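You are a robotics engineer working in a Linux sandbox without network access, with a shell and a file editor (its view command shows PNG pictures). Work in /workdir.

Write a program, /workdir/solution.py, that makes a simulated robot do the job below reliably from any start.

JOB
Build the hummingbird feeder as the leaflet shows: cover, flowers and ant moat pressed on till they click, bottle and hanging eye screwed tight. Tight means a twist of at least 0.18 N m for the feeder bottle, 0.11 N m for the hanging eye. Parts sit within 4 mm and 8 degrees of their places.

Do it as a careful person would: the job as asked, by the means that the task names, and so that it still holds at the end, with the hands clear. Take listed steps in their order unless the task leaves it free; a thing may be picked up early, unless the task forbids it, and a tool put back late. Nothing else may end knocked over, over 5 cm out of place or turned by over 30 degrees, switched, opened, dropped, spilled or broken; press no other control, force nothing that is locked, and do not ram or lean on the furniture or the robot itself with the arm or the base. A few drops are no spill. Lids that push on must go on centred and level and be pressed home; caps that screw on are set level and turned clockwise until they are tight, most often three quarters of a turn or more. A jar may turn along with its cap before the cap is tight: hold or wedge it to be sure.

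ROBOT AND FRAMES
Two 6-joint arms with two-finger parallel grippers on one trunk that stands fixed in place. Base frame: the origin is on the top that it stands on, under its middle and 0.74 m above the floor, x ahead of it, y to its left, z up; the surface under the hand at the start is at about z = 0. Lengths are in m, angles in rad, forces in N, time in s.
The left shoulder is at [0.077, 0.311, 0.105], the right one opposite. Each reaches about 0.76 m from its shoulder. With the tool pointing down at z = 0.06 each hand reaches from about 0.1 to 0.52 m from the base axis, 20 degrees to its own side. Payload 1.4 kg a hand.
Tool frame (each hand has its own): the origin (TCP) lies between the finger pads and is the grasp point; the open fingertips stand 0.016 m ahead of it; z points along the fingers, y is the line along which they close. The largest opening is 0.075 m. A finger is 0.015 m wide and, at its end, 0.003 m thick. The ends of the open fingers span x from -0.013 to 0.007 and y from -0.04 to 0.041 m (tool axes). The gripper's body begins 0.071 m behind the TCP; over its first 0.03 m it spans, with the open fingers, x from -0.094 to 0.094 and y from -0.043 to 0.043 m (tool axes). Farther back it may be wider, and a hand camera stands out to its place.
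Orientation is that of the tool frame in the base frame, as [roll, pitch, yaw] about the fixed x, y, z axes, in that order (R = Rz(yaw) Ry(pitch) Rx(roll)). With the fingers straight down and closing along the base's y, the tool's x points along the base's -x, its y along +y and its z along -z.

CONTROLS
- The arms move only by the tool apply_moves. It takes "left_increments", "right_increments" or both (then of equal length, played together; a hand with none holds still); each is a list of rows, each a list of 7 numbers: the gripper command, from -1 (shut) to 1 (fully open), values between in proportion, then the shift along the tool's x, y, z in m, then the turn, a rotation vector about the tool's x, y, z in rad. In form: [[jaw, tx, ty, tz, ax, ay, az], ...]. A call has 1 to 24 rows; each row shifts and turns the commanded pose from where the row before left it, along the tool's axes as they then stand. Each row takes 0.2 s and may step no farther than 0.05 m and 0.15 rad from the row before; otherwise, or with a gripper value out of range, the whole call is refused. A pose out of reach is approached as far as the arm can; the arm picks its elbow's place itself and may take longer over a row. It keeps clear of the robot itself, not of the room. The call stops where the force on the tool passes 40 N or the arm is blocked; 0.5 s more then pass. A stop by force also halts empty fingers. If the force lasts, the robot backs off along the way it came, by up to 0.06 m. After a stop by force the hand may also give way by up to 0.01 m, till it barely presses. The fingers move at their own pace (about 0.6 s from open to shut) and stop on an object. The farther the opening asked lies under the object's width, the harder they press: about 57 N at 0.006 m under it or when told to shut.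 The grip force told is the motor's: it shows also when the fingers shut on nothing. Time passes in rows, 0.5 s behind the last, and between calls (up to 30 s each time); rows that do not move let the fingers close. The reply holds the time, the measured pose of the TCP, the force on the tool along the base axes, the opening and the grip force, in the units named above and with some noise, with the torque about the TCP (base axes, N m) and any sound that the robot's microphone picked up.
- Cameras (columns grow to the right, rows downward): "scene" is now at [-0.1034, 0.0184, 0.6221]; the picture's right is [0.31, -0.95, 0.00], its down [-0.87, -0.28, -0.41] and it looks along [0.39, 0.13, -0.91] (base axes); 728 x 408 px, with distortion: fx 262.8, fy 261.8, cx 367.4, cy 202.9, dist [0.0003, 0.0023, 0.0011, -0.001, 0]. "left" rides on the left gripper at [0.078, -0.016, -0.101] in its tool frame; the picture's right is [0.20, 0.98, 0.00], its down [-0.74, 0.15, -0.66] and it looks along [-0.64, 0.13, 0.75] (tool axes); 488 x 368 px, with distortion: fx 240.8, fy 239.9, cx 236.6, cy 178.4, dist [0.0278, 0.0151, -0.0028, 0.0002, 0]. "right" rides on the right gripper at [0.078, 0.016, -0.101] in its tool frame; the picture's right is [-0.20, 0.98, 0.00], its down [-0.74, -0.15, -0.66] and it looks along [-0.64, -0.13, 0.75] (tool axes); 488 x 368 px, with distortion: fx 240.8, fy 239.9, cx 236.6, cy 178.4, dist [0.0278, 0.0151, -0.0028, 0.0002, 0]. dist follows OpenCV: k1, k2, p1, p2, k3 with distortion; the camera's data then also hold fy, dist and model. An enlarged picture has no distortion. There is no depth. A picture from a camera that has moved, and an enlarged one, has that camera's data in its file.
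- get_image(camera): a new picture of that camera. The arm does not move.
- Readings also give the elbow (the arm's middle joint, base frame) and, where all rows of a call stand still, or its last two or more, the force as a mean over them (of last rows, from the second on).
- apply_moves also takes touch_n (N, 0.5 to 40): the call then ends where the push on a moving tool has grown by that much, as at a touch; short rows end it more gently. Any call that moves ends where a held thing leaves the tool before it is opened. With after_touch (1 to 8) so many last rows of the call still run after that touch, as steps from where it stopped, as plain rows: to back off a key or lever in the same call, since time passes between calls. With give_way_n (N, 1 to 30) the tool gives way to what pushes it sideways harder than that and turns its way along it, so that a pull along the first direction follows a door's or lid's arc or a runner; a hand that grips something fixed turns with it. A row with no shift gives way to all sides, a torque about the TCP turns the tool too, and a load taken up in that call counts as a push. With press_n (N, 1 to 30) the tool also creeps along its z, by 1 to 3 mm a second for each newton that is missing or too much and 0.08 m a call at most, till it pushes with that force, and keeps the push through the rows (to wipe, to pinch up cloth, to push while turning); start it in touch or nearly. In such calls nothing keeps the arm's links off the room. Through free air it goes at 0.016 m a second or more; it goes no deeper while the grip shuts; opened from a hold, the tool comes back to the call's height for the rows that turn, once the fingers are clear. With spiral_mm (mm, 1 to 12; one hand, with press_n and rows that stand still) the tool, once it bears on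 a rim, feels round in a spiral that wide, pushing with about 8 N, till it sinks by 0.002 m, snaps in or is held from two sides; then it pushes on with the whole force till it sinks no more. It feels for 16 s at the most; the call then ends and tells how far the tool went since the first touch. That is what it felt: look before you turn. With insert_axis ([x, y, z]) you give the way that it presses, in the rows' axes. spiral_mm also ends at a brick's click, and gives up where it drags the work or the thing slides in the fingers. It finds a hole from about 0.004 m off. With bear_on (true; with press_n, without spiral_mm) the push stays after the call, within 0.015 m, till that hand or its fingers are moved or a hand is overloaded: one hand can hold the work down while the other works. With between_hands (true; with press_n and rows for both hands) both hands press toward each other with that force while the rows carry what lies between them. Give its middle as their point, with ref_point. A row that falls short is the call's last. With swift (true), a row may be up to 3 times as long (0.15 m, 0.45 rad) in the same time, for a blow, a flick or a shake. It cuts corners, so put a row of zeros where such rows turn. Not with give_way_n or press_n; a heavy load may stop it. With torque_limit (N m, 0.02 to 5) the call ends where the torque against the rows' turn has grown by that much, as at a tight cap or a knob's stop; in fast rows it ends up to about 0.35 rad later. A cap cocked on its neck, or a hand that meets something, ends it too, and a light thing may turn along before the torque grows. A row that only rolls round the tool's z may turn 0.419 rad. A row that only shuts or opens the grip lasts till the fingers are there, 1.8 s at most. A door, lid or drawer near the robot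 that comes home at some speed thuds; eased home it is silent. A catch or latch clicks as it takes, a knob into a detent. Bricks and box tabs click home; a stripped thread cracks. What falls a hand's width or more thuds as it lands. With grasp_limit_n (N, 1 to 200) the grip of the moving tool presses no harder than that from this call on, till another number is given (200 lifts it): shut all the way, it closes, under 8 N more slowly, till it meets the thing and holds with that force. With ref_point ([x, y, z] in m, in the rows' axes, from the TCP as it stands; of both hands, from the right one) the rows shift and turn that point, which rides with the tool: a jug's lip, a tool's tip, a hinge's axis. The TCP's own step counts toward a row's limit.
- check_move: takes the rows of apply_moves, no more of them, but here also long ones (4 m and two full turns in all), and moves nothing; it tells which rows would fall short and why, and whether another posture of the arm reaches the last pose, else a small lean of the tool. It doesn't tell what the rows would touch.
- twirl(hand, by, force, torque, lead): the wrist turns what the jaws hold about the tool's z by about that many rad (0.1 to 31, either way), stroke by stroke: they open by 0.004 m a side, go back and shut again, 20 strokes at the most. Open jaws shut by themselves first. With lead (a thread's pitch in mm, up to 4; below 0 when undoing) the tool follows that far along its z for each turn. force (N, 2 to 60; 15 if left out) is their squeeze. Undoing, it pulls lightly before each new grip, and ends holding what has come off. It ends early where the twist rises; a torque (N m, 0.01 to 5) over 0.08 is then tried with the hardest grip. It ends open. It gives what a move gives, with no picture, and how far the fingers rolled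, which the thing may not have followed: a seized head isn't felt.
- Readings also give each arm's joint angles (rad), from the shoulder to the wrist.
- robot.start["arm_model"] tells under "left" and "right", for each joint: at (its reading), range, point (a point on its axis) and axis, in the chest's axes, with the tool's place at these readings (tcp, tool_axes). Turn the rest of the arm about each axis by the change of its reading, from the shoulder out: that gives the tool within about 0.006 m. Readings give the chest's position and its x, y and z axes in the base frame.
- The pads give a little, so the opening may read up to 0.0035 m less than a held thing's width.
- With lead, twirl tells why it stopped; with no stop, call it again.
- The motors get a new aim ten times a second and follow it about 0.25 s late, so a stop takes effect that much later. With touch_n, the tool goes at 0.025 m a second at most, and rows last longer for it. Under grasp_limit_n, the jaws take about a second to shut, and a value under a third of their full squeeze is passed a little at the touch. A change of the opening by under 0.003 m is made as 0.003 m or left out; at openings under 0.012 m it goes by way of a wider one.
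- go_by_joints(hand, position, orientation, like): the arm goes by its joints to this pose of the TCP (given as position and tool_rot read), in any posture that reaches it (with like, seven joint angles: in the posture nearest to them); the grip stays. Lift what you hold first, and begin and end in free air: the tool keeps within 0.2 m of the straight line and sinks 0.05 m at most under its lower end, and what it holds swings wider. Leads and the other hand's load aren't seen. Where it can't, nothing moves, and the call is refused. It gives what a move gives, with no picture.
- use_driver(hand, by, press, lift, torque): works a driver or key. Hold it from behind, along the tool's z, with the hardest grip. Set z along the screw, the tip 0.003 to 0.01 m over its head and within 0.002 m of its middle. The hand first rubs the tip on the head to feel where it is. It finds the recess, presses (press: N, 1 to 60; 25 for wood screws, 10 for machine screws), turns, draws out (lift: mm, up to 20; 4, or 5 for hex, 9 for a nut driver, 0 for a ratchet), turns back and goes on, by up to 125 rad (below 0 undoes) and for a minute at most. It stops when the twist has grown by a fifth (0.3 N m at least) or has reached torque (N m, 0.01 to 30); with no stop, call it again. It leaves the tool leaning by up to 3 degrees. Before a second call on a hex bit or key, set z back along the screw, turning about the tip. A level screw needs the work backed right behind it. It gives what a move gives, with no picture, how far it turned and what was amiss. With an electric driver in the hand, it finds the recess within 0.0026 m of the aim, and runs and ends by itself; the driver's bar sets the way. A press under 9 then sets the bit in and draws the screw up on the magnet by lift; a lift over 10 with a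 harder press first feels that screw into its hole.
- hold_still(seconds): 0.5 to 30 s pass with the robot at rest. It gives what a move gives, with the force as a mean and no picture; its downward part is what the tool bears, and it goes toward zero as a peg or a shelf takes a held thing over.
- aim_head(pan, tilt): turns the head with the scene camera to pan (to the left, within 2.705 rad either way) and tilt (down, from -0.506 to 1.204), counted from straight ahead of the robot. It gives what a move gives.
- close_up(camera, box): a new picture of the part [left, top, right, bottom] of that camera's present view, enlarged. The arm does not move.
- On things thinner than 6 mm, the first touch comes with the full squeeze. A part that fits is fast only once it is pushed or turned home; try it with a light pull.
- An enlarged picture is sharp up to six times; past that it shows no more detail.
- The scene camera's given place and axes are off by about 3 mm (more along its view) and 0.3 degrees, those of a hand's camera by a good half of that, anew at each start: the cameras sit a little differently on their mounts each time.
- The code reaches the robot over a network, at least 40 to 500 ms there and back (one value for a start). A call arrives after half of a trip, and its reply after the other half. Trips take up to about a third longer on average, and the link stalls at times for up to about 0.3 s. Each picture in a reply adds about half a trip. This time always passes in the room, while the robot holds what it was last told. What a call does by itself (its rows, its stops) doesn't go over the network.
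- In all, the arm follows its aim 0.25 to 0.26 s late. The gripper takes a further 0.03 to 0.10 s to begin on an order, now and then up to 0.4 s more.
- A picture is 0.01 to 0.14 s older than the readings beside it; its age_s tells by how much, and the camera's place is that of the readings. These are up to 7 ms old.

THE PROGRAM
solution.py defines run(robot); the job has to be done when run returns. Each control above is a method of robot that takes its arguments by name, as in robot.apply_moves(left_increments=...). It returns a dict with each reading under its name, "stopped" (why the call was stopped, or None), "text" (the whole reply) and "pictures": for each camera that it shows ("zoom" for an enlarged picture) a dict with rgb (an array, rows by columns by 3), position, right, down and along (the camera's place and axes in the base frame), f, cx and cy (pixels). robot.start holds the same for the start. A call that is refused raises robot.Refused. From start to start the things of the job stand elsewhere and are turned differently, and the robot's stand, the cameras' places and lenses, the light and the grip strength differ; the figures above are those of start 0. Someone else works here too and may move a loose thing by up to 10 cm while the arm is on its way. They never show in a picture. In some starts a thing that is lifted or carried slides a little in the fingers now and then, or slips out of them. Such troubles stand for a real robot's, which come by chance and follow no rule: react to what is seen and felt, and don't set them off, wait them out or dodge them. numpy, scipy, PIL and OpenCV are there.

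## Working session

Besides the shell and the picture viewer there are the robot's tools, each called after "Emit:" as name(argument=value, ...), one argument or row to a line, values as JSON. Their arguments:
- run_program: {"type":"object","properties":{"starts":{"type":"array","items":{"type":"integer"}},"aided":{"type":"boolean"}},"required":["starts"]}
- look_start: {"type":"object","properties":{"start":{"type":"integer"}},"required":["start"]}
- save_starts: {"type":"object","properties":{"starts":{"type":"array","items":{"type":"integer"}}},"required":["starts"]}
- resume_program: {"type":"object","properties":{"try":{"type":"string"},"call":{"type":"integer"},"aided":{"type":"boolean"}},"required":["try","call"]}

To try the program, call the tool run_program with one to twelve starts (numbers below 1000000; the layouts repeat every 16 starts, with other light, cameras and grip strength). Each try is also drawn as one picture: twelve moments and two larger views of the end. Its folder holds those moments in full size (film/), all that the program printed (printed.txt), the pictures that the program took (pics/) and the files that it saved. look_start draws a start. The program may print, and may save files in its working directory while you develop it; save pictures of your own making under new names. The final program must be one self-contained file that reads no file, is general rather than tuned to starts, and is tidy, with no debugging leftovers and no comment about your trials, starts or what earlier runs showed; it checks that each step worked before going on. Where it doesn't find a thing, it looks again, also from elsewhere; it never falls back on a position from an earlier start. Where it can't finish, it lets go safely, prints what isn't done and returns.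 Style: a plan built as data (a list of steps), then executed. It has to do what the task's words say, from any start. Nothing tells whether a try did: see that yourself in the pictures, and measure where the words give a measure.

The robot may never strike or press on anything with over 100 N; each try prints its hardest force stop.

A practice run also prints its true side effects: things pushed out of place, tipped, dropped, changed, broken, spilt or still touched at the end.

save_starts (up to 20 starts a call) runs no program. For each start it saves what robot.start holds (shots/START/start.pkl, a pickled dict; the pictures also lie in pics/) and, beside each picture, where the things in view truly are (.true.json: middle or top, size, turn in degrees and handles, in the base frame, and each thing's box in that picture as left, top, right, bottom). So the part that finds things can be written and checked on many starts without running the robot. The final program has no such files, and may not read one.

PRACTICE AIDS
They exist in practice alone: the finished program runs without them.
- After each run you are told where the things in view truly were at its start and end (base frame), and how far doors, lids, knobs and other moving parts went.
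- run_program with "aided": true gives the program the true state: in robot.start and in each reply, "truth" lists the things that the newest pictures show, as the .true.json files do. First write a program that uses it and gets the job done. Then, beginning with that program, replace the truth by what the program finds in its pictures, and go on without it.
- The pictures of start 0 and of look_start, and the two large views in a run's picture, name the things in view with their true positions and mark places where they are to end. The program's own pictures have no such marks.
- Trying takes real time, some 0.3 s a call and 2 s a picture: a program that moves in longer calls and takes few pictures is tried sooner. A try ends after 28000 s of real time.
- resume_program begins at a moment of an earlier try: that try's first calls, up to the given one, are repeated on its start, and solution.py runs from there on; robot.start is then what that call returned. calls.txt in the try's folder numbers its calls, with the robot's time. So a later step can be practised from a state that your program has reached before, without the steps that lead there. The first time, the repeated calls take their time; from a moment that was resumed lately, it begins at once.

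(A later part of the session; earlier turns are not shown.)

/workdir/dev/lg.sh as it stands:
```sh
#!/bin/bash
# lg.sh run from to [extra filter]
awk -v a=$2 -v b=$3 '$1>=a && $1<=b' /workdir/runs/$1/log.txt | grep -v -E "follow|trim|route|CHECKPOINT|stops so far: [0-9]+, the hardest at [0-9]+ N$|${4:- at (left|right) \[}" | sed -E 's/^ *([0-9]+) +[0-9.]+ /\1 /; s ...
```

Emit:
run_program(
  starts=[103,96,98,99,100,101,102,105,106,107,109,111],
)

```text
start 103: the program ran to its end; ended at 1858 s after 1165 calls; force stops 0; side effects: none; picture: runs/043_start103/film.png
truly, at the start (base frame, m): float valve middle [0.084, 0.066, 0.009], turned -103.0 degrees; perch middle [0.357, -0.022, 0.005], turned -173.0 degrees; perch middle [0.222, 0.009, 0.005], turned 172.0 degrees; perch middle [0.352, -0.131, 0.005], turned 163.0 degrees; perch middle [0.472, -0.145, 0.005], turned -166.0 degrees; sealing ring middle [0.291, 0.348, 0.023], turned -105.0 degrees; feeder cover middle [0.195, -0.13, 0.014], turned -101.0 degrees; flower port middle [0.255, 0.504, 0.016], turned -105.0 degrees; flower port middle [0.241, 0.451, 0.016], turned -105.0 degrees; flower port middle [0.227, 0.398, 0.016], turned -105.0 degrees; flower port middle [0.212, 0.345, 0.016], turned -105.0 degrees; feeder bottle middle [0.32, 0.458, 0.059], turned -105.0 degrees; ant moat middle [0.218, -0.27, 0.017], turned -85.0 degrees; hanging eye middle [0.306, 0.405, 0.026], turned -105.0 degrees; parts board middle [0.279, 0.42, 0.011], turned -105.0 degrees; feeder dish middle [0.288, 0.15, 0.02], turned -90.0 degrees
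truly, at the end (base frame, m): float valve middle [0.288, 0.15, 0.019], turned 96.0 degrees; perch middle [0.289, 0.072, 0.023], turned -90.0 degrees; perch middle [0.367, 0.15, 0.023], turned 0.0 degrees; perch middle [0.21, 0.15, 0.023], turned 180.0 degrees; perch middle [0.288, 0.229, 0.023], turned 90.0 degrees; feeder cover middle [0.288, 0.15, 0.042], turned -93.0 degrees; flower port middle [0.26, 0.181, 0.04], turned 102.0 degrees; flower port middle [0.257, 0.122, 0.04], turned 13.0 degrees; flower port middle [0.317, 0.119, 0.04], turned -78.0 degrees; flower port middle [0.32, 0.179, 0.04], turned -107.0 degrees; feeder bottle middle [0.288, 0.15, 0.097], turned 2.0 degrees; ant moat middle [0.289, 0.15, 0.157], turned 44.0 degrees; hanging eye middle [0.289, 0.15, 0.186], turned 146.0 degrees; parts board middle [0.279, 0.42, 0.011], turned -105.0 degrees
FAILURE the left arm was stopped on its way
The feeder is built.

start 96: the program ran to its end; ended at 1872 s after 1117 calls; force stops 0; side effects: none; picture: runs/043_start96/film.png
truly, at the start (base frame, m): float valve middle [0.293, 0.004, 0.009], turned -90.0 degrees; perch middle [0.4, -0.011, 0.005], turned 173.0 degrees; perch middle [0.342, -0.076, 0.005], turned 175.0 degrees; perch middle [0.416, -0.151, 0.005], turned -162.0 degrees; perch middle [0.321, -0.217, 0.005], turned 159.0 degrees; sealing ring middle [0.371, 0.363, 0.023], turned -96.0 degrees; feeder cover middle [0.187, -0.142, 0.014], turned -113.0 degrees; flower port middle [0.312, 0.512, 0.016], turned -96.0 degrees; flower port middle [0.306, 0.457, 0.016], turned -96.0 degrees; flower port middle [0.3, 0.403, 0.016], turned -96.0 degrees; flower port middle [0.294, 0.348, 0.016], turned -96.0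 degrees; feeder bottle middle [0.384, 0.477, 0.059], turned -96.0 degrees; ant moat middle [0.287, -0.311, 0.017], turned -99.0 degrees; hanging eye middle [0.378, 0.422, 0.026], turned -96.0 degrees; parts board middle [0.349, 0.433, 0.011], turned -96.0 degrees; feeder dish middle [0.288, 0.15, 0.02], turned -90.0 degrees
truly, at the end (base frame, m): float valve middle [0.288, 0.15, 0.019], turned -61.0 degrees; perch middle [0.367, 0.151, 0.023], turned 0.0 degrees; perch middle [0.209, 0.15, 0.023], turned 180.0 degrees; perch middle [0.289, 0.072, 0.023], turned -90.0 degrees; perch middle [0.289, 0.229, 0.023], turned 90.0 degrees; feeder cover middle [0.288, 0.15, 0.042], turned -89.0 degrees; flower port middle [0.258, 0.18, 0.04], turned 106.0 degrees; flower port middle [0.259, 0.12, 0.04], turned -164.0 degrees; flower port middle [0.319, 0.121, 0.04], turned -74.0 degrees; flower port middle [0.317, 0.181, 0.04], turned 16.0 degrees; feeder bottle middle [0.288, 0.15, 0.097], turned 65.0 degrees; ant moat middle [0.288, 0.15, 0.157], turned 3.0 degrees; hanging eye middle [0.288, 0.15, 0.186], turned 145.0 degrees
FAILURE the valve is not where it was
The feeder is built.

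start 98: the program ran to its end; ended at 1407 s after 1110 calls; force stops 0; side effects: none; picture: runs/043_start98/film.png
truly, at the start (base frame, m): float valve middle [0.133, 0.013, 0.009], turned -113.0 degrees; perch middle [0.298, 0.009, 0.005], turned 179.0 degrees; perch middle [0.36, -0.103, 0.005], turned -165.0 degrees; perch middle [0.306, -0.181, 0.005], turned -167.0 degrees; perch middle [0.496, -0.162, 0.005], turned -180.0 degrees; sealing ring middle [0.271, 0.393, 0.023], turned -77.0 degrees; feeder cover middle [0.169, -0.135, 0.014], turned -86.0 degrees; flower port middle [0.166, 0.514, 0.016], turned -77.0 degrees; flower port middle [0.178, 0.46, 0.016], turned -77.0 degrees; flower port middle [0.203, 0.353, 0.016], turned -77.0 degrees; feeder bottle middle [0.245, 0.504, 0.059], turned -77.0 degrees; ant moat middle [0.237, -0.29, 0.017], turned -74.0 degrees; feeder dish middle [0.288, 0.15, 0.02], turned -90.0 degrees; parts board middle [0.226, 0.451, 0.011], turned -77.0 degrees; leaflet middle [0.569, 0.097, 0.133], turned -84.0 degrees
truly, at the end (base frame, m): perch middle [0.367, 0.151, 0.023], turned 0.0 degrees; perch middle [0.209, 0.15, 0.023], turned -180.0 degrees; perch middle [0.288, 0.072, 0.023], turned -90.0 degrees; perch middle [0.288, 0.229, 0.023], turned 90.0 degrees; feeder cover middle [0.288, 0.15, 0.042], turned -89.0 degrees; flower port middle [0.318, 0.18, 0.04], turned -165.0 degrees; flower port middle [0.259, 0.121, 0.04], turned 15.0 degrees; flower port middle [0.258, 0.18, 0.04], turned -74.0 degrees; flower port middle [0.318, 0.121, 0.04], turned -74.0 degrees; feeder bottle middle [0.288, 0.15, 0.097], turned 75.0 degrees; ant moat middle [0.288, 0.15, 0.157], turned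 52.0 degrees; hanging eye middle [0.288, 0.15, 0.186], turned 139.0 degrees; parts board middle [0.226, 0.451, 0.011], turned -77.0 degrees
The feeder is built.

start 99: the program ran to its end; ended at 1538 s after 1107 calls; force stops 0; side effects: none; picture: runs/043_start99/film.png
truly, at the start (base frame, m): float valve middle [0.174, -0.024, 0.009], turned -91.0 degrees; perch middle [0.285, -0.018, 0.005], turned 172.0 degrees; perch middle [0.426, -0.033, 0.005], turned -159.0 degrees; perch middle [0.321, -0.116, 0.005], turned 180.0 degrees; perch middle [0.364, -0.256, 0.005], turned -171.0 degrees; sealing ring middle [0.265, 0.335, 0.023], turned -78.0 degrees; feeder cover middle [0.171, -0.151, 0.014], turned -100.0 degrees; flower port middle [0.185, 0.351, 0.016], turned -78.0 degrees; flower port middle [0.196, 0.297, 0.016], turned -78.0 degrees; feeder bottle middle [0.242, 0.447, 0.059], turned -78.0 degrees; ant moat middle [0.237, -0.309, 0.017], turned -66.0 degrees; hanging eye middle [0.253, 0.393, 0.026], turned -78.0 degrees; parts board middle [0.222, 0.394, 0.011], turned -78.0 degrees; feeder dish middle [0.288, 0.15, 0.02], turned -90.0 degrees; leaflet middle [0.554, 0.248, 0.133], turned -89.0 degrees
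truly, at the end (base frame, m): perch middle [0.367, 0.15, 0.023], turned 0.0 degrees; perch middle [0.289, 0.229, 0.023], turned 90.0 degrees; perch middle [0.209, 0.15, 0.023], turned 180.0 degrees; perch middle [0.288, 0.071, 0.023], turned -90.0 degrees; sealing ring middle [0.288, 0.151, 0.04], turned -61.0 degrees; feeder cover middle [0.288, 0.15, 0.042], turned -89.0 degrees; flower port middle [0.258, 0.179, 0.04], turned 106.0 degrees; flower port middle [0.259, 0.12, 0.04], turned -164.0 degrees; flower port middle [0.318, 0.121, 0.04], turned -74.0 degrees; flower port middle [0.317, 0.18, 0.04], turned -104.0 degrees; feeder bottle middle [0.288, 0.15, 0.097], turned 85.0 degrees; ant moat middle [0.288, 0.15, 0.157], turned 47.0 degrees; hanging eye middle [0.288, 0.15, 0.186], turned 145.0 degrees; parts board middle [0.222, 0.394, 0.011], turned -78.0 degrees
The feeder is built.

start 100: the program ran to its end; ended at 2292 s after 1398 calls; force stops 0; side effects: none; picture: runs/043_start100/film.png
truly, at the start (base frame, m): float valve middle [0.287, 0.006, 0.009], turned -102.0 degrees; perch middle [0.379, -0.011, 0.005], turned 172.0 degrees; perch middle [0.358, -0.088, 0.005], turned 154.0 degrees; perch middle [0.482, -0.181, 0.005], turned 170.0 degrees; perch middle [0.331, -0.297, 0.005], turned 172.0 degrees; sealing ring middle [0.412, 0.378, 0.023], turned -85.0 degrees; feeder cover middle [0.181, -0.151, 0.014], turned -80.0 degrees; flower port middle [0.324, 0.512, 0.016], turned -85.0 degrees; flower port middle [0.329, 0.458, 0.016], turned -85.0 degrees; flower port middle [0.334, 0.403, 0.016], turned -85.0 degrees; flower port middle [0.339, 0.348, 0.016], turned -85.0 degrees; feeder bottle middle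 [0.401, 0.492, 0.059], turned -85.0 degrees; ant moat middle [0.235, -0.291, 0.017], turned -114.0 degrees; hanging eye middle [0.406, 0.437, 0.026], turned -85.0 degrees; parts board middle [0.375, 0.442, 0.011], turned -85.0 degrees; feeder dish middle [0.288, 0.15, 0.02], turned -90.0 degrees
truly, at the end (base frame, m): float valve middle [0.288, 0.15, 0.019], turned -53.0 degrees; perch middle [0.367, 0.151, 0.023], turned 0.0 degrees; perch middle [0.289, 0.229, 0.023], turned 90.0 degrees; perch middle [0.288, 0.071, 0.023], turned -90.0 degrees; perch middle [0.209, 0.151, 0.023], turned 180.0 degrees; feeder cover middle [0.288, 0.15, 0.042], turned 2.0 degrees; flower port middle [0.258, 0.179, 0.04], turned 107.0 degrees; flower port middle [0.319, 0.122, 0.04], turned -133.0 degrees; flower port middle [0.26, 0.12, 0.04], turned 17.0 degrees; flower port middle [0.317, 0.181, 0.04], turned 17.0 degrees; feeder bottle middle [0.288, 0.15, 0.097], turned 103.0 degrees; ant moat middle [0.288, 0.15, 0.157], turned 10.0 degrees; hanging eye middle [0.288, 0.15, 0.186], turned 143.0 degrees
FAILURE the right arm was stopped on its way
FAILURE the left arm was stopped on its way
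The feeder is built.

start 101: the program ran to its end; ended at 1806 s after 1104 calls; force stops 0; side effects: none; picture: runs/043_start101/film.png
truly, at the start (base frame, m): float valve middle [0.158, -0.006, 0.009], turned -92.0 degrees; perch middle [0.324, -0.003, 0.005], turned -150.0 degrees; perch middle [0.452, -0.111, 0.005], turned -150.0 degrees; perch middle [0.32, -0.156, 0.005], turned 162.0 degrees; perch middle [0.454, -0.261, 0.005], turned 161.0 degrees; sealing ring middle [0.395, 0.32, 0.023], turned -93.0 degrees; feeder cover middle [0.196, -0.148, 0.014], turned -75.0 degrees; flower port middle [0.327, 0.465, 0.016], turned -93.0 degrees; flower port middle [0.324, 0.411, 0.016], turned -93.0 degrees; flower port middle [0.322, 0.356, 0.016], turned -93.0 degrees; flower port middle [0.319, 0.301, 0.016], turned -93.0 degrees; feeder bottle middle [0.401, 0.434, 0.059], turned -93.0 degrees; ant moat middle [0.232, -0.309, 0.017], turned -98.0 degrees; hanging eye middle [0.398, 0.38, 0.026], turned -93.0 degrees; parts board middle [0.368, 0.388, 0.011], turned -93.0 degrees; feeder dish middle [0.288, 0.15, 0.02], turned -90.0 degrees
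truly, at the end (base frame, m): perch middle [0.367, 0.149, 0.023], turned 0.0 degrees; perch middle [0.288, 0.071, 0.023], turned -90.0 degrees; perch middle [0.209, 0.15, 0.023], turned 180.0 degrees; perch middle [0.288, 0.229, 0.023], turned 90.0 degrees; feeder cover middle [0.288, 0.15, 0.042], turned 1.0 degrees; flower port middle [0.258, 0.179, 0.04], turned 107.0 degrees; flower port middle [0.259, 0.12, 0.04], turned 16.0 degrees; flower port middle [0.318, 0.121, 0.04], turned -74.0 degrees; flower port middle [0.317, 0.18, 0.04], turned 16.0 degrees; feeder bottle middle [0.288, 0.15, 0.097], turned 75.0 degrees; ant moat middle [0.288, 0.15, 0.157], turned -101.0 degrees; hanging eye middle [0.288, 0.15, 0.186], turned 146.0 degrees
FAILURE the perch is not where it was
The feeder is built.

start 102: the program ran to its end; ended at 2084 s after 1170 calls; force stops 0; side effects: none; picture: runs/043_start102/film.png
truly, at the start (base frame, m): float valve middle [0.152, 0.062, 0.009], turned -68.0 degrees; perch middle [0.34, -0.036, 0.005], turned -156.0 degrees; perch middle [0.326, -0.109, 0.005], turned -178.0 degrees; perch middle [0.388, -0.189, 0.005], turned -153.0 degrees; perch middle [0.357, -0.267, 0.005], turned 156.0 degrees; sealing ring middle [0.322, 0.374, 0.023], turned -60.0 degrees; feeder cover middle [0.18, -0.143, 0.014], turned -108.0 degrees; flower port middle [0.186, 0.46, 0.016], turned -60.0 degrees; flower port middle [0.241, 0.365, 0.016], turned -60.0 degrees; flower port middle [0.268, 0.317, 0.016], turned -60.0 degrees; feeder bottle middle [0.264, 0.474, 0.059], turned -60.0 degrees; ant moat middle [0.275, -0.319, 0.017], turned -122.0 degrees; hanging eye middle [0.292, 0.426, 0.026], turned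 -60.0 degrees; leaflet middle [0.534, 0.157, 0.133], turned -87.0 degrees; feeder dish middle [0.288, 0.15, 0.02], turned -90.0 degrees; parts board middle [0.262, 0.417, 0.011], turned -60.0 degrees
truly, at the end (base frame, m): perch middle [0.367, 0.15, 0.023], turned 0.0 degrees; perch middle [0.288, 0.229, 0.023], turned 90.0 degrees; perch middle [0.288, 0.071, 0.023], turned -90.0 degrees; perch middle [0.209, 0.15, 0.023], turned 180.0 degrees; feeder cover middle [0.288, 0.15, 0.042], turned -89.0 degrees; flower port middle [0.258, 0.179, 0.04], turned 107.0 degrees; flower port middle [0.259, 0.12, 0.04], turned -104.0 degrees; flower port middle [0.317, 0.181, 0.04], turned 17.0 degrees; flower port middle [0.319, 0.121, 0.04], turned -73.0 degrees; feeder bottle middle [0.288, 0.15, 0.097], turned 83.0 degrees; ant moat middle [0.288, 0.15, 0.157], turned 53.0 degrees; hanging eye middle [0.288, 0.15, 0.186], turned -39.0 degrees; parts board middle [0.263, 0.419, 0.011], turned -60.0 degrees
FAILURE the left arm was stopped on its way
FAILURE the moat is not where it was
The feeder is built.

start 105: the program ran to its end; ended at 774 s after 690 calls; force stops 0; side effects: none; picture: runs/043_start105/film.png
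truly, at the start (base frame, m): float valve middle [0.234, -0.001, 0.009], turned -82.0 degrees; perch middle [0.308, -0.017, 0.005], turned -170.0 degrees; perch middle [0.431, -0.052, 0.005], turned 146.0 degrees; perch middle [0.438, -0.166, 0.005], turned 163.0 degrees; perch middle [0.433, -0.276, 0.005], turned 154.0 degrees; sealing ring middle [0.4, 0.386, 0.023], turned -56.0 degrees; feeder cover middle [0.231, -0.156, 0.014], turned -82.0 degrees; flower port middle [0.258, 0.462, 0.016], turned -56.0 degrees; flower port middle [0.289, 0.417, 0.016], turned -56.0 degrees; flower port middle [0.32, 0.371, 0.016], turned -56.0 degrees; flower port middle [0.35, 0.325, 0.016], turned -56.0 degrees; feeder bottle middle [0.336, 0.481, 0.059], turned -56.0 degrees; ant moat middle [0.249, -0.281, 0.017], turned -70.0 degrees; hanging eye middle [0.367, 0.435, 0.026], turned -56.0 degrees; parts board middle [0.337, 0.425, 0.011], turned -56.0 degrees; feeder dish middle [0.288, 0.15, 0.02], turned -90.0 degrees
truly, at the end (base frame, m): perch middle [0.366, 0.15, 0.023], turned 0.0 degrees; perch middle [0.288, 0.229, 0.023], turned 90.0 degrees; perch middle [0.209, 0.15, 0.023], turned 180.0 degrees; perch middle [0.287, 0.071, 0.023], turned -90.0 degrees; sealing ring middle [0.4, 0.386, 0.023], turned -56.0 degrees; feeder cover middle [0.288, 0.15, 0.042], turned -87.0 degrees; flower port middle [0.256, 0.178, 0.04], turned 108.0 degrees; flower port middle [0.319, 0.122, 0.04], turned -12.0 degrees; flower port middle [0.316, 0.181, 0.04], turned -102.0 degrees; flower port middle [0.259, 0.119, 0.04], turned -42.0 degrees; feeder bottle middle [0.336, 0.481, 0.059], turned -56.0 degrees; ant moat middle [0.249, -0.281, 0.017], turned -70.0 degrees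; hanging eye middle [0.367, 0.435, 0.026], turned -56.0 degrees
FAILURE no flower can be found
FAILURE the flower does not lie as it did
FAILURE neither hand can bring the ring to its place
FAILURE neither hand can bring the ring to its place
FAILURE neither hand can bring the ring to its place
FAILURE neither hand can bring the ring to its place
FAILURE neither hand can bring the ring to its place
FAILURE neither hand can bring the ring to its place
FAILURE neither hand can bring the ring to its place
FAILURE neither hand can bring the ring to its place
Stopped: neither hand can bring the ring to its place. Not done: ring, bottle, moat, eye.

start 106: the program ran to its end; ended at 1911 s after 1345 calls; force stops 0; side effects: none; picture: runs/043_start106/film.png
truly, at the start (base frame, m): float valve middle [0.09, 0.072, 0.009], turned -121.0 degrees; perch middle [0.263, -0.009, 0.005], turned 148.0 degrees; perch middle [0.421, -0.113, 0.005], turned 177.0 degrees; perch middle [0.343, -0.19, 0.005], turned -166.0 degrees; perch middle [0.455, -0.205, 0.005], turned -173.0 degrees; sealing ring middle [0.406, 0.317, 0.023], turned -95.0 degrees; feeder cover middle [0.176, -0.136, 0.014], turned -98.0 degrees; flower port middle [0.343, 0.465, 0.016], turned -95.0 degrees; flower port middle [0.338, 0.41, 0.016], turned -95.0 degrees; flower port middle [0.334, 0.356, 0.016], turned -95.0 degrees; flower port middle [0.329, 0.301, 0.016], turned -95.0 degrees; feeder bottle middle [0.415, 0.431, 0.059], turned -95.0 degrees; ant moat middle [0.266, -0.278, 0.017], turned -90.0 degrees; hanging eye middle [0.411, 0.377, 0.026], turned -95.0 degrees; parts board middle [0.382, 0.387, 0.011], turned -95.0 degrees; feeder dish middle [0.288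, 0.15, 0.02], turned -90.0 degrees
truly, at the end (base frame, m): perch middle [0.288, 0.229, 0.023], turned 90.0 degrees; perch middle [0.21, 0.15, 0.023], turned -180.0 degrees; perch middle [0.289, 0.072, 0.023], turned -90.0 degrees; perch middle [0.367, 0.151, 0.023], turned 0.0 degrees; feeder cover middle [0.288, 0.15, 0.042], turned -89.0 degrees; flower port middle [0.258, 0.18, 0.04], turned 106.0 degrees; flower port middle [0.259, 0.12, 0.04], turned -164.0 degrees; flower port middle [0.318, 0.181, 0.04], turned 16.0 degrees; flower port middle [0.319, 0.121, 0.04], turned -74.0 degrees; feeder bottle middle [0.288, 0.15, 0.097], turned 48.0 degrees; ant moat middle [0.288, 0.15, 0.157], turned 24.0 degrees; hanging eye middle [0.288, 0.15, 0.186], turned 142.0 degrees
FAILURE the left arm was stopped on its way
The feeder is built.

start 107: the program ran to its end; ended at 1384 s after 1008 calls; force stops 0; side effects: none; picture: runs/043_start107/film.png
truly, at the start (base frame, m): float valve middle [0.201, -0.005, 0.009], turned -90.0 degrees; perch middle [0.371, -0.029, 0.005], turned 168.0 degrees; perch middle [0.3, 0.008, 0.005], turned 146.0 degrees; perch middle [0.393, -0.127, 0.005], turned 163.0 degrees; perch middle [0.382, -0.262, 0.005], turned -144.0 degrees; sealing ring middle [0.287, 0.353, 0.023], turned -71.0 degrees; feeder cover middle [0.163, -0.125, 0.014], turned -94.0 degrees; flower port middle [0.188, 0.411, 0.016], turned -71.0 degrees; flower port middle [0.206, 0.359, 0.016], turned -71.0 degrees; flower port middle [0.224, 0.307, 0.016], turned -71.0 degrees; feeder bottle middle [0.25, 0.461, 0.059], turned -71.0 degrees; ant moat middle [0.222, -0.272, 0.017], turned -79.0 degrees; hanging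 eye middle [0.268, 0.409, 0.026], turned -71.0 degrees; parts board middle [0.237, 0.406, 0.011], turned -71.0 degrees; leaflet middle [0.501, 0.268, 0.133], turned -81.0 degrees; feeder dish middle [0.238, 0.15, 0.02], turned -90.0 degrees
truly, at the end (base frame, m): perch middle [0.317, 0.15, 0.023], turned 0.0 degrees; perch middle [0.239, 0.229, 0.023], turned 90.0 degrees; perch middle [0.159, 0.151, 0.023], turned 180.0 degrees; perch middle [0.238, 0.071, 0.023], turned -90.0 degrees; sealing ring middle [0.237, 0.15, 0.04], turned -62.0 degrees; feeder cover middle [0.238, 0.15, 0.042], turned -89.0 degrees; flower port middle [0.208, 0.18, 0.04], turned 106.0 degrees; flower port middle [0.209, 0.12, 0.04], turned 16.0 degrees; flower port middle [0.269, 0.121, 0.04], turned -74.0 degrees; flower port middle [0.268, 0.18, 0.04], turned -104.0 degrees; feeder bottle middle [0.238, 0.15, 0.097], turned 39.0 degrees; ant moat middle [0.238, 0.15, 0.157], turned 47.0 degrees; hanging eye middle [0.238, 0.15, 0.186], turned 135.0 degrees; parts board middle [0.238, 0.407, 0.011], turned -71.0 degrees
The feeder is built.

start 109: the program ran to its end; ended at 1485 s after 1100 calls; force stops 0; side effects: none; picture: runs/043_start109/film.png
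truly, at the start (base frame, m): float valve middle [0.077, 0.116, 0.009], turned -52.0 degrees; perch middle [0.347, -0.002, 0.005], turned 175.0 degrees; perch middle [0.412, -0.094, 0.005], turned 149.0 degrees; perch middle [0.435, -0.197, 0.005], turned 156.0 degrees; perch middle [0.365, -0.208, 0.005], turned -159.0 degrees; sealing ring middle [0.312, 0.323, 0.023], turned -101.0 degrees; feeder cover middle [0.227, -0.145, 0.014], turned -69.0 degrees; flower port middle [0.245, 0.368, 0.016], turned -101.0 degrees; flower port middle [0.234, 0.314, 0.016], turned -101.0 degrees; feeder bottle middle [0.334, 0.435, 0.059], turned -101.0 degrees; ant moat middle [0.264, -0.318, 0.017], turned -63.0 degrees; hanging eye middle [0.323, 0.381, 0.026], turned -101.0 degrees; leaflet middle [0.533, 0.17, 0.133], turned -96.0 degrees; parts board middle [0.295, 0.394, 0.011], turned -101.0 degrees; feeder dish middle [0.288, 0.15, 0.02], turned -90.0 degrees
truly, at the end (base frame, m): perch middle [0.367, 0.151, 0.023], turned 0.0 degrees; perch middle [0.288, 0.229, 0.023], turned 90.0 degrees; perch middle [0.21, 0.15, 0.023], turned 180.0 degrees; perch middle [0.288, 0.072, 0.023], turned -90.0 degrees; sealing ring middle [0.289, 0.15, 0.04], turned -51.0 degrees; feeder cover middle [0.288, 0.15, 0.042], turned 2.0 degrees; flower port middle [0.319, 0.122, 0.04], turned 107.0 degrees; flower port middle [0.26, 0.12, 0.04], turned 17.0 degrees; flower port middle [0.317, 0.181, 0.04], turned 17.0 degrees; flower port middle [0.258, 0.179, 0.04], turned -72.0 degrees; feeder bottle middle [0.288, 0.15, 0.097], turned 88.0 degrees; ant moat middle [0.288, 0.15, 0.157], turned 62.0 degrees; hanging eye middle [0.288, 0.15, 0.186], turned 150.0 degrees
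The feeder is built.

start 111: the program ran to its end; ended at 410 s after 296 calls; force stops 0; side effects: none; picture: runs/043_start111/film.png
truly, at the start (base frame, m): float valve middle [0.194, 0.198, 0.009], turned -113.0 degrees; perch middle [0.334, 0.039, 0.005], turned 142.0 degrees; perch middle [0.243, 0.095, 0.005], turned 130.0 degrees; perch middle [0.187, -0.105, 0.005], turned 144.0 degrees; perch middle [0.233, -0.192, 0.005], turned 107.0 degrees; sealing ring middle [0.528, 0.358, 0.023], turned -130.0 degrees; feeder cover middle [0.161, 0.023, 0.014], turned -135.0 degrees; flower port middle [0.561, 0.516, 0.016], turned -130.0 degrees; flower port middle [0.526, 0.473, 0.016], turned -130.0 degrees; flower port middle [0.491, 0.431, 0.016], turned -130.0 degrees; flower port middle [0.455, 0.389, 0.016], turned -130.0 degrees; feeder bottle middle [0.601, 0.446, 0.059], turned -130.0 degrees; ant moat middle [0.083, -0.084, 0.017], turned -96.0 degrees; hanging eye middle [0.566, 0.404, 0.026], turned -130.0 degrees; feeder dish middle [0.38, 0.185, 0.02], turned -135.0 degrees; parts board middle [0.548, 0.429, 0.011], turned -130.0 degrees
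truly, at the end (base frame, m): float valve middle [0.134, 0.25, 0.009], turned -113.0 degrees; perch middle [0.334, 0.039, 0.005], turned 142.0 degrees; perch middle [0.243, 0.095, 0.005], turned 130.0 degrees; perch middle [0.187, -0.105, 0.005], turned 144.0 degrees; perch middle [0.233, -0.192, 0.005], turned 107.0 degrees; sealing ring middle [0.528, 0.358, 0.023], turned -130.0 degrees; feeder cover middle [0.161, 0.023, 0.014], turned -135.0 degrees; flower port middle [0.561, 0.516, 0.016], turned -130.0 degrees; flower port middle [0.526, 0.473, 0.016], turned -130.0 degrees; flower port middle [0.491, 0.431, 0.016], turned -130.0 degrees; flower port middle [0.455, 0.389, 0.016], turned -130.0 degrees; feeder bottle middle [0.601, 0.446, 0.059], turned -130.0 degrees; ant moat middle [0.083, -0.084, 0.017], turned -96.0 degrees; hanging eye middle [0.566, 0.404, 0.026], turned -130.0 degrees; leaflet middle [0.511, -0.002, 0.133], turned -132.0 degrees
FAILURE the valve is not where it was
FAILURE the right arm was stopped on its way
FAILURE the fingers do not get down around the valve
FAILURE the fingers do not get down around the valve
FAILURE the left arm was stopped on its way
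FAILURE the fingers do not get down around the valve
FAILURE the fingers do not get down around the valve
FAILURE the fingers do not get down around the valve
Stopped: the fingers do not get down around the valve. Not done: valve, perch, cover, flower, ring, bottle, moat, eye.
```

```bash
cd /workdir; diff -rq src tmp/src_043 | grep -v pycache; grep -H -B2 "FAILURE" runs/043_start1{03,00,02,06,11}/log.txt | grep -E '!!|FAILURE' | cut -c10-260; grep -H '!!' runs/043_start*/log.txt | grep -v -i -E "snap|sound" | cut -c10-250 | head -30
```

```text
start103/log.txt- 100  186.1 !! apply_moves None left hand out of reach, approached as far as the arm can: row 13 (row 13: the arm would meet the robot's body; short by 0.004 m and 0.017 rad)
start103/log.txt: 100  186.1 FAILURE the left arm was stopped on its way
start100/log.txt- 383  618.8 !! apply_moves stopped in row 20 (right hand): the arm was blocked (forearm on something outside); the commanded pose is now the measured one the right forearm leant on something, up to 17 N | stops so far: 1 | stopped in 
start100/log.txt: 383  618.8 FAILURE the right arm was stopped on its way
start100/log.txt- 467  755.7 !! apply_moves stopped in row 12 (left hand): the held thing left the tool; the commanded pose is now the measured one stops so far: 1 | stopped in row 12 (left hand): the held thing left the tool; the commanded pose is no
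start100/log.txt: 467  755.7 FAILURE the left arm was stopped on its way
start102/log.txt- 555  987.0 !! apply_moves stopped in row 13 (left hand): the held thing left the tool; the commanded pose is now the measured one stopped in row 13 (left hand): the held thing left the tool; the commanded pose is now the measured one
start102/log.txt: 555  987.0 FAILURE the left arm was stopped on its way
start102/log.txt: 764 1371.4 FAILURE the moat is not where it was
start106/log.txt- 613  838.9 !! apply_moves stopped in row 9 (left hand): the held thing left the tool; the commanded pose is now the measured one stopped in row 9 (left hand): the held thing left the tool; the commanded pose is now the measured one
start106/log.txt: 613  838.9 FAILURE the left arm was stopped on its way
start111/log.txt: 102  140.1 FAILURE the valve is not where it was
start111/log.txt- 139  167.9 !! apply_moves None right hand out of reach, approached as far as the arm can: row 24 (row 24: the arm would meet the robot's body; short by 0.004 m and 0.017 rad)
start111/log.txt: 139  167.9 FAILURE the right arm was stopped on its way
start111/log.txt: 163  205.9 FAILURE the fingers do not get down around the valve
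start111/log.txt: 193  250.1 FAILURE the fingers do not get down around the valve
start111/log.txt- 202  269.7 !! apply_moves None left hand out of reach, approached as far as the arm can: row 6 (row 6: the arm would meet the robot's body; short by 0.006 m and 0.035 rad)
start111/log.txt: 202  269.7 FAILURE the left arm was stopped on its way
start111/log.txt: 235  317.9 FAILURE the fingers do not get down around the valve
start111/log.txt: 263  359.9 FAILURE the fingers do not get down around the valve
start111/log.txt: 291  402.1 FAILURE the fingers do not get down around the valve
start100/log.txt: 383  618.8 !! apply_moves stopped in row 20 (right hand): the arm was blocked (forearm on something outside); the commanded pose is now the measured one the right forearm leant on something, up to 17 N | stops so far: 1 | s
start100/log.txt: 387  622.3 !! apply_moves None stops so far: 1
start100/log.txt: 388  623.8 !! apply_moves None stops so far: 1
start100/log.txt: 389  625.4 !! apply_moves None stops so far: 1
start100/log.txt: 390  627.0 !! apply_moves None stops so far: 1
start100/log.txt: 391  628.4 !! apply_moves None stops so far: 1
start100/log.txt: 395  633.8 !! apply_moves None stops so far: 1
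start100/log.txt: 396  638.7 !! apply_moves None stops so far: 1
start100/log.txt: 398  642.5 !! apply_moves None stops so far: 1
start100/log.txt: 399  644.0 !! apply_moves None stops so far: 1
start100/log.txt: 400  645.7 !! apply_moves None stops so far: 1
start100/log.txt: 401  648.4 !! apply_moves None stops so far: 1
start100/log.txt: 403  651.9 !! apply_moves None stops so far: 1
start100/log.txt: 405  655.3 !! apply_moves None stops so far: 1
start100/log.txt: 407  657.8 !! apply_moves None stops so far: 1
start100/log.txt: 409  660.1 !! apply_moves None stops so far: 1
start100/log.txt: 410  663.3 !! apply_moves None stops so far: 1
start100/log.txt: 412  668.8 !! apply_moves None stops so far: 1
start100/log.txt: 415  673.0 !! apply_moves None stops so far: 1
start100/log.txt: 418  676.5 !! apply_moves None stops so far: 1
start100/log.txt: 421  679.8 !! apply_moves None stops so far: 1
start100/log.txt: 424  683.5 !! apply_moves None stops so far: 1
start100/log.txt: 427  687.0 !! apply_moves None stops so far: 1
start100/log.txt: 430  690.8 !! apply_moves None stops so far: 1
start100/log.txt: 433  693.6 !! apply_moves None stops so far: 1
start100/log.txt: 436  697.2 !! apply_moves None stops so far: 1
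start100/log.txt: 439  701.3 !! apply_moves None stops so far: 1
start100/log.txt: 444  705.8 !! apply_moves None stops so far: 1
start100/log.txt: 445  707.3 !! apply_moves None stops so far: 1
start100/log.txt: 446  709.9 !! apply_moves None stops so far: 1
```

```bash
cd /workdir && W=150 bash dev/lg.sh 043_start105 0 75 | tail -70
```

```text
15 recognise scene dish False [285.0 152.5 20.0] [8.2 6.8 6.8]
15 .look scene dish sup 0.82 1391 sur 0 d [0.0 0.0 0.0] [0.0 0.0 0.0] at [287.7 152.9 6.0] 0.13
16 recognise scene cover False [230.0 -150.0 14.0] [9.0 8.3 8.4]
16 .look scene cover sup 0.90 1040 sur 0 d [0.0 0.0 0.0] [0.0 0.0 0.0] at [230.9 -153.9 -0.0] 0.10
17 leaflet 0.75 [-86.6 0.0 50.0 43.3 0.0 0.0 100.0 -26.5 -0.1 -100.0 0.0 -3.9 0.1 100.0 0.0 -38.1]
22 .look scene cover sup 0.89 1044 sur 1 d [0.1 -0.2 0.6] [0.0 -0.0 -0.0] at [231.3 -155.0 0.0] 0.05
23 .look scene dish sup 0.83 1490 sur 0 d [0.0 0.0 -0.0] [0.0 0.0 -0.0] at [287.5 151.7 6.0] 0.13
36 recognise scene moat False [247.5 -280.0 16.5] [9.3]
36 .look scene moat sup 0.93 532 sur 0 d [0.0 0.0 0.0] [0.0 0.0 0.0] at [248.8 -279.5 -0.1] 0.09
37 recognise scene valve False [235.0 0.0 9.0] [9.3]
37 .look scene valve sup 0.93 439 sur 0 d [0.0 0.0 0.0] [0.0 0.0 0.0] at [233.4 0.7 0.0] 0.01
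38 recognise scene bottle False [2.5 0.0 58.6] []
39 recognise scene bottle False [265.0 125.0 58.6] []
40 recognise scene bottle False [342.5 122.5 58.6] []
41 recognise scene bottle False [335.0 485.0 58.6] [9.0]
41 .look scene bottle sup 0.90 574 sur 0 d [0.0 0.0 0.0] [0.0 0.0 0.0] at [335.1 483.6 3.9] 0.03
42 recognise scene perch False [437.5 -165.0 4.8] [9.6 9.6 9.6]
43 recognise scene perch False [432.5 -275.0 4.8] [9.6 9.6 9.6]
44 recognise scene perch False [432.5 -50.0 4.8] [9.7 9.7 9.7]
45 recognise scene perch False [307.5 -15.0 4.8] [9.6 9.6 9.6]
45 .look scene perch sup 0.97 159 sur 0 d [0.0 0.0 0.0] [0.0 0.0 0.0] at [444.9 -59.4 0.0] 0.13
45 .look scene perch sup 0.96 141 sur 0 d [0.0 0.0 0.0] [0.0 0.0 0.0] at [448.6 -282.1 -0.1] 0.15
45 .look scene perch sup 0.96 139 sur 0 d [0.0 0.0 0.0] [0.0 0.0 0.0] at [453.9 -169.7 -0.0] 0.10
45 .look scene perch sup 0.96 131 sur 0 d [0.0 0.0 0.0] [0.0 0.0 0.0] at [324.2 -12.1 -0.0] 0.13
46 recognise scene flower False [257.5 465.0 15.2] [8.5 8.4 8.5]
47 recognise scene flower False [347.5 320.0 15.2] [7.2 7.1 6.9]
48 recognise scene flower False [372.5 445.0 15.2] []
49 recognise scene flower False [760.0 360.0 15.2] []
50 recognise scene flower False [352.5 432.5 15.2] []
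51 recognise scene flower False [717.5 402.5 15.2] []
52 recognise scene flower False [692.5 412.5 15.2] []
53 recognise scene flower False [552.5 45.0 15.2] []
54 recognise scene flower False [277.5 417.5 15.2] []
55 recognise scene flower False [680.0 382.5 15.2] []
55 .look scene flower sup 0.85 95 sur 0 d [0.0 0.0 0.0] [0.0 0.0 0.0] at [257.5 465.5 6.0] 0.04
55 .look scene flower sup 0.72 90 sur 0 d [0.0 0.0 0.0] [0.0 0.0 0.0] at [349.9 327.9 6.0] 0.02
56 recognise scene ring False [765.0 -35.0 23.0] []
57 recognise scene ring False [700.0 17.5 23.0] []
58 recognise scene ring False [265.0 -282.5 23.0] []
59 recognise scene ring False [765.0 222.5 23.0] []
60 recognise scene ring False [35.0 370.0 23.0] []
61 recognise scene ring False [225.0 2.5 23.0] []
62 recognise scene ring False [305.0 -432.5 23.0] []
63 recognise scene eye False [365.0 437.5 24.5] [9.8 9.8 9.8]
63 .look scene eye sup 0.98 137 sur 0 d [0.0 0.0 0.0] [0.0 0.0 0.0] at [365.9 438.6 3.9] 0.13
64 leaflet 0.93 [-86.6 -0.1 50.0 43.3 0.0 0.0 100.0 -26.5 0.1 -100.0 0.0 -4.0 -0.1 100.0 0.0 -38.0]
```

```bash
cd /workdir && W=140 bash dev/lg.sh 043_start105 65 175 | grep -v '\] \[\]$' | cut -c1-130| head -40; W=140 bash dev/lg.sh 043_start105 65 175 | grep '\] \[\]$' | awk '{printf "%s %s %s%s,%s] ; ",$1,$4,substr($5,1,1),$6,$7}'; ls runs/043_start105/pics | head -5; ls runs/043_start105/fits | grep fail; ls runs/043_start100/fits | grep fail; ls runs/043_start111/fits | grep fail
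```

```text
98 leaflet 0.93 [-86.6 -0.1 50.0 43.3 0.0 0.0 100.0 -26.5 0.1 -100.0 0.0 -4.0 -0.1 100.0 0.0 -38.0]
118 recognise scene flower False [287.5 410.0 15.2] [6.7 6.8 6.9]
124 .look scene flower sup 0.69 112 sur 0 d [0.0 0.0 0.0] [0.0 0.0 0.0] at [290.2 420.1 6.0] 0.02
156 recognise scene ring True [472.5 155.0 25.0] [7.3]
158 recognise scene ring True [472.5 135.0 25.0] [8.2 8.8 8.6]
158 .look scene ring sup 0.88 70 sur 0 d [0.0 0.0 0.0] [0.0 0.0 0.0] at [476.8 113.8 17.7] 46.91
159 leaflet 0.93 [-86.6 -0.1 50.0 43.3 0.0 0.0 100.0 -26.5 0.1 -100.0 0.0 -4.0 -0.1 100.0 0.0 -38.0]
159 missing ['flower']
161 fingers right 0.98 [2.1 -1.2 0.4 0.6 -5.0 3.4]
162 .look right cover sup 0.96 789 sur 0 d [-4.0 -1.7 -1.4] [1.0 0.5 -0.1] at [231.5 -154.9 0.1] 0.05
165 fingers right 0.98 [2.1 -1.0 0.5 1.1 -6.2 4.8]
166 .look right cover sup 0.97 877 sur 2 d [4.0 -0.2 2.8] [-0.2 -0.0 1.1] at [231.5 -154.8 0.1] 0.06
169 fingers right 0.96 [2.3 -1.0 0.6 1.5 -7.9 4.5]
170 .look right cover sup 0.95 971 sur 1 d [1.2 -0.3 -0.2] [0.2 0.1 -0.0] at [231.5 -154.8 0.1] 0.06
172 fingers right 0.98 [2.2 -0.9 0.6 1.8 -7.3 4.9]
173 .look right cover sup 0.98 926 sur 0 d [0.2 0.3 -0.1] [-0.3 0.0 0.2] at [231.5 -154.8 0.1] 0.06
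81 flower F[372.5,445.0] ; 82 flower F[352.5,435.0] ; 83 flower F[762.5,355.0] ; 84 flower F[277.5,417.5] ; 85 flower F[332.5,330.0] ; 86 flower F[705.0,350.0] ; 87 flower F[695.0,410.0] ; 88 flower F[717.5,397.5] ; 89 flower F[550.0,42.5] ; 90 flower F[677.5,370.0] ; 91 ring F[762.5,-35.0] ; 92 ring F[700.0,15.0] ; 93 ring F[765.0,217.5] ; 94 ring F[30.0,342.5] ; 95 ring F[695.0,255.0] ; 96 ring F[402.5,-52.5] ; 97 ring F[252.5,-295.0] ; 115 flower F[375.0,447.5] ; 116 flower F[767.5,367.5] ; 117 flower F[355.0,430.0] ; 119 flower F[302.5,360.0] ; 120 flower F[722.5,410.0] ; 121 flower F[707.5,365.0] ; 122 flower F[702.5,410.0] ; 123 flower F[685.0,375.0] ; 124 flower F[552.5,47.5] ; 125 ring F[707.5,25.0] ; 126 ring F[770.0,-22.5] ; 127 ring F[225.0,2.5] ; 128 ring F[770.0,230.0] ; 129 ring F[697.5,270.0] ; 130 ring F[102.5,482.5] ; 131 ring F[32.5,-22.5] ; 144 flower T[353.1,424.0] ; 145 flower T[346.3,436.3] ; 146 flower T[312.5,367.5] ; 147 flower T[278.7,425.3] ; 148 flower T[357.5,460.0] ; 149 flower T[357.5,420.0] ; 150 flower T[325.0,330.0] ; 151 flower T[262.5,410.0] ; 152 flower T[392.5,440.0] ; 153 flower T[380.0,462.5] ; 154 ring T[395.0,-42.5] ; 155 ring T[277.5,-22.5] ; 157 ring T[472.5,17.5] ; 000_left.json
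000_left.png
000_right.json
000_right.png
000_scene.json
0516_fail_scene.jpg
0517_fail_left.jpg
0518_fail_right.jpg
0610_fail_scene.jpg
0611_fail_left.jpg
0612_fail_right.jpg
0664_fail_scene.jpg
0665_fail_left.jpg
0666_fail_right.jpg
0668_fail_scene.jpg
0669_fail_left.jpg
0670_fail_right.jpg
0671_fail_scene.jpg
0672_fail_left.jpg
0673_fail_right.jpg
0674_fail_scene.jpg
0675_fail_left.jpg
0676_fail_right.jpg
0677_fail_scene.jpg
0678_fail_left.jpg
0679_fail_right.jpg
0680_fail_scene.jpg
0681_fail_left.jpg
0682_fail_right.jpg
0683_fail_scene.jpg
0684_fail_left.jpg
0685_fail_right.jpg
0686_fail_scene.jpg
0687_fail_left.jpg
0688_fail_right.jpg
0384_fail_scene.jpg
0385_fail_left.jpg
0386_fail_right.jpg
0468_fail_scene.jpg
0469_fail_left.jpg
0470_fail_right.jpg
0103_fail_scene.jpg
0104_fail_left.jpg
0105_fail_right.jpg
0140_fail_scene.jpg
0141_fail_left.jpg
0142_fail_right.jpg
0164_fail_scene.jpg
0165_fail_left.jpg
0166_fail_right.jpg
0194_fail_scene.jpg
0195_fail_left.jpg
0196_fail_right.jpg
0203_fail_scene.jpg
0204_fail_left.jpg
0205_fail_right.jpg
0236_fail_scene.jpg
0237_fail_left.jpg
0238_fail_right.jpg
0264_fail_scene.jpg
0265_fail_left.jpg
0266_fail_right.jpg
0292_fail_scene.jpg
0293_fail_left.jpg
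0294_fail_right.jpg
```

View /workdir/runs/043_start105/film.png

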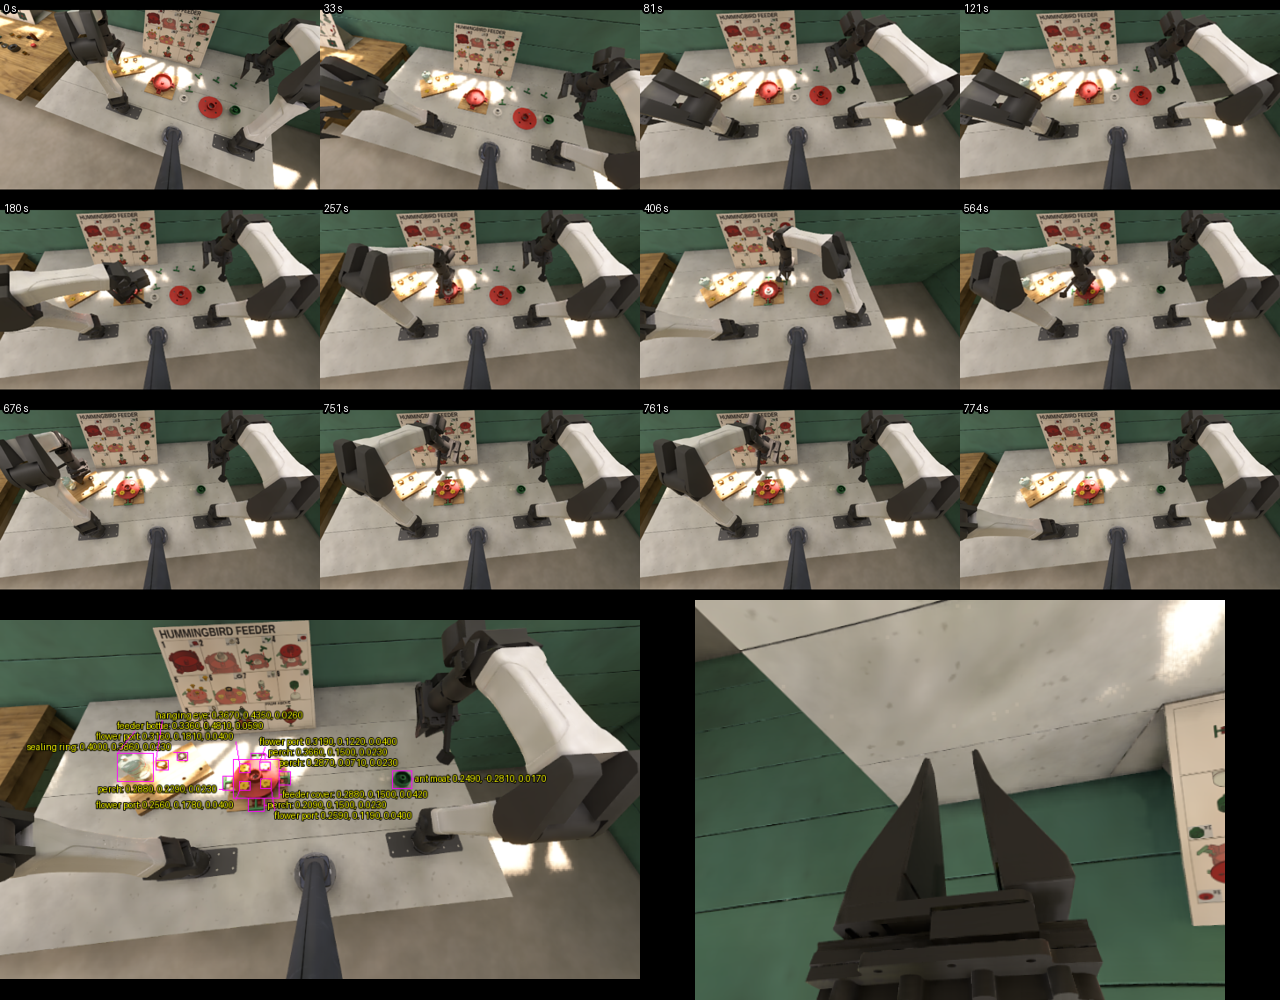

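```bash
cd /workdir && ls runs/043_start105/pics | wc -l; ls runs/043_start105/pics | grep png | head -60 | tr '\n' ' '; R=runs/043_start105/fits; python3 mont.py tmp/a.png 3 0.6 $R/0054_missflower.jpg $R/0048_missflower.jpg $R/0158_ring.jpg $R/0611_fail_left.jpg $R/0517_fail_left.jpg $(ls $R/06[0-3]*_flower.jpg | head -4); cat mont.py; ls shots | tr '\n' ' '
```

```text
946
000_left.png 000_right.png 000_scene.png 004_zoom.png 005_zoom.png 006_zoom.png 007_zoom.png 008_zoom.png 009_zoom.png 010_zoom.png 011_zoom.png 012_zoom.png 013_zoom.png 015_zoom.png 016_zoom.png 017_zoom.png 018_zoom.png 019_zoom.png 025_zoom.png 026_zoom.png 027_zoom.png 028_zoom.png 029_zoom.png 030_zoom.png 031_zoom.png 032_zoom.png 033_zoom.png 035_zoom.png 036_zoom.png 037_zoom.png 038_zoom.png 039_zoom.png 040_zoom.png 042_zoom.png 043_zoom.png 044_zoom.png 045_zoom.png 046_zoom.png 047_zoom.png 048_zoom.png 049_zoom.png 050_zoom.png 051_zoom.png 052_zoom.png 053_zoom.png 054_zoom.png 055_zoom.png 057_zoom.png 058_zoom.png 059_zoom.png 060_zoom.png 061_zoom.png 062_zoom.png 063_zoom.png 064_zoom.png 065_zoom.png 066_zoom.png 067_zoom.png 068_zoom.png 069_zoom.png import sys, cv2, numpy as np
def mont(files, cols, out, scale=1.0, label=True):
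    ims=[cv2.imread(f) if isinstance(f,str) else f for f in files]
    if scale!=1: ims=[cv2.resize(i,None,fx=scale,fy=scale,interpolation=cv2.INTER_AREA if scale<1 else cv2.INTER_CUBIC) for i in ims]
    h=max(i.shape[0] for i in ims); w=max(i.shape[1] for i in ims)
    rows=(len(ims)+cols-1)//cols
    M=np.zeros((rows*h,cols*w,3),np.uint8)
    for k,i in enumerate(ims):
        r,c=divmod(k,cols); M[r*h:r*h+i.shape[0],c*w:c*w+i.shape[1]]=i
        if label and isinstance(files[k],str):
            cv2.putText(M,'/'.join(files[k].split('/')[-3::2])[-34:-4],(c*w+3,r*h+12),0,0.4,(0,255,255),1)
    cv2.imwrite(out,M)
if __name__=='__main__':
    mont(sys.argv[4:],int(sys.argv[2]),sys.argv[1],float(sys.argv[3]))
0 1 10 11 12 13 14 15 2 3 4 5 6 7 8 
```

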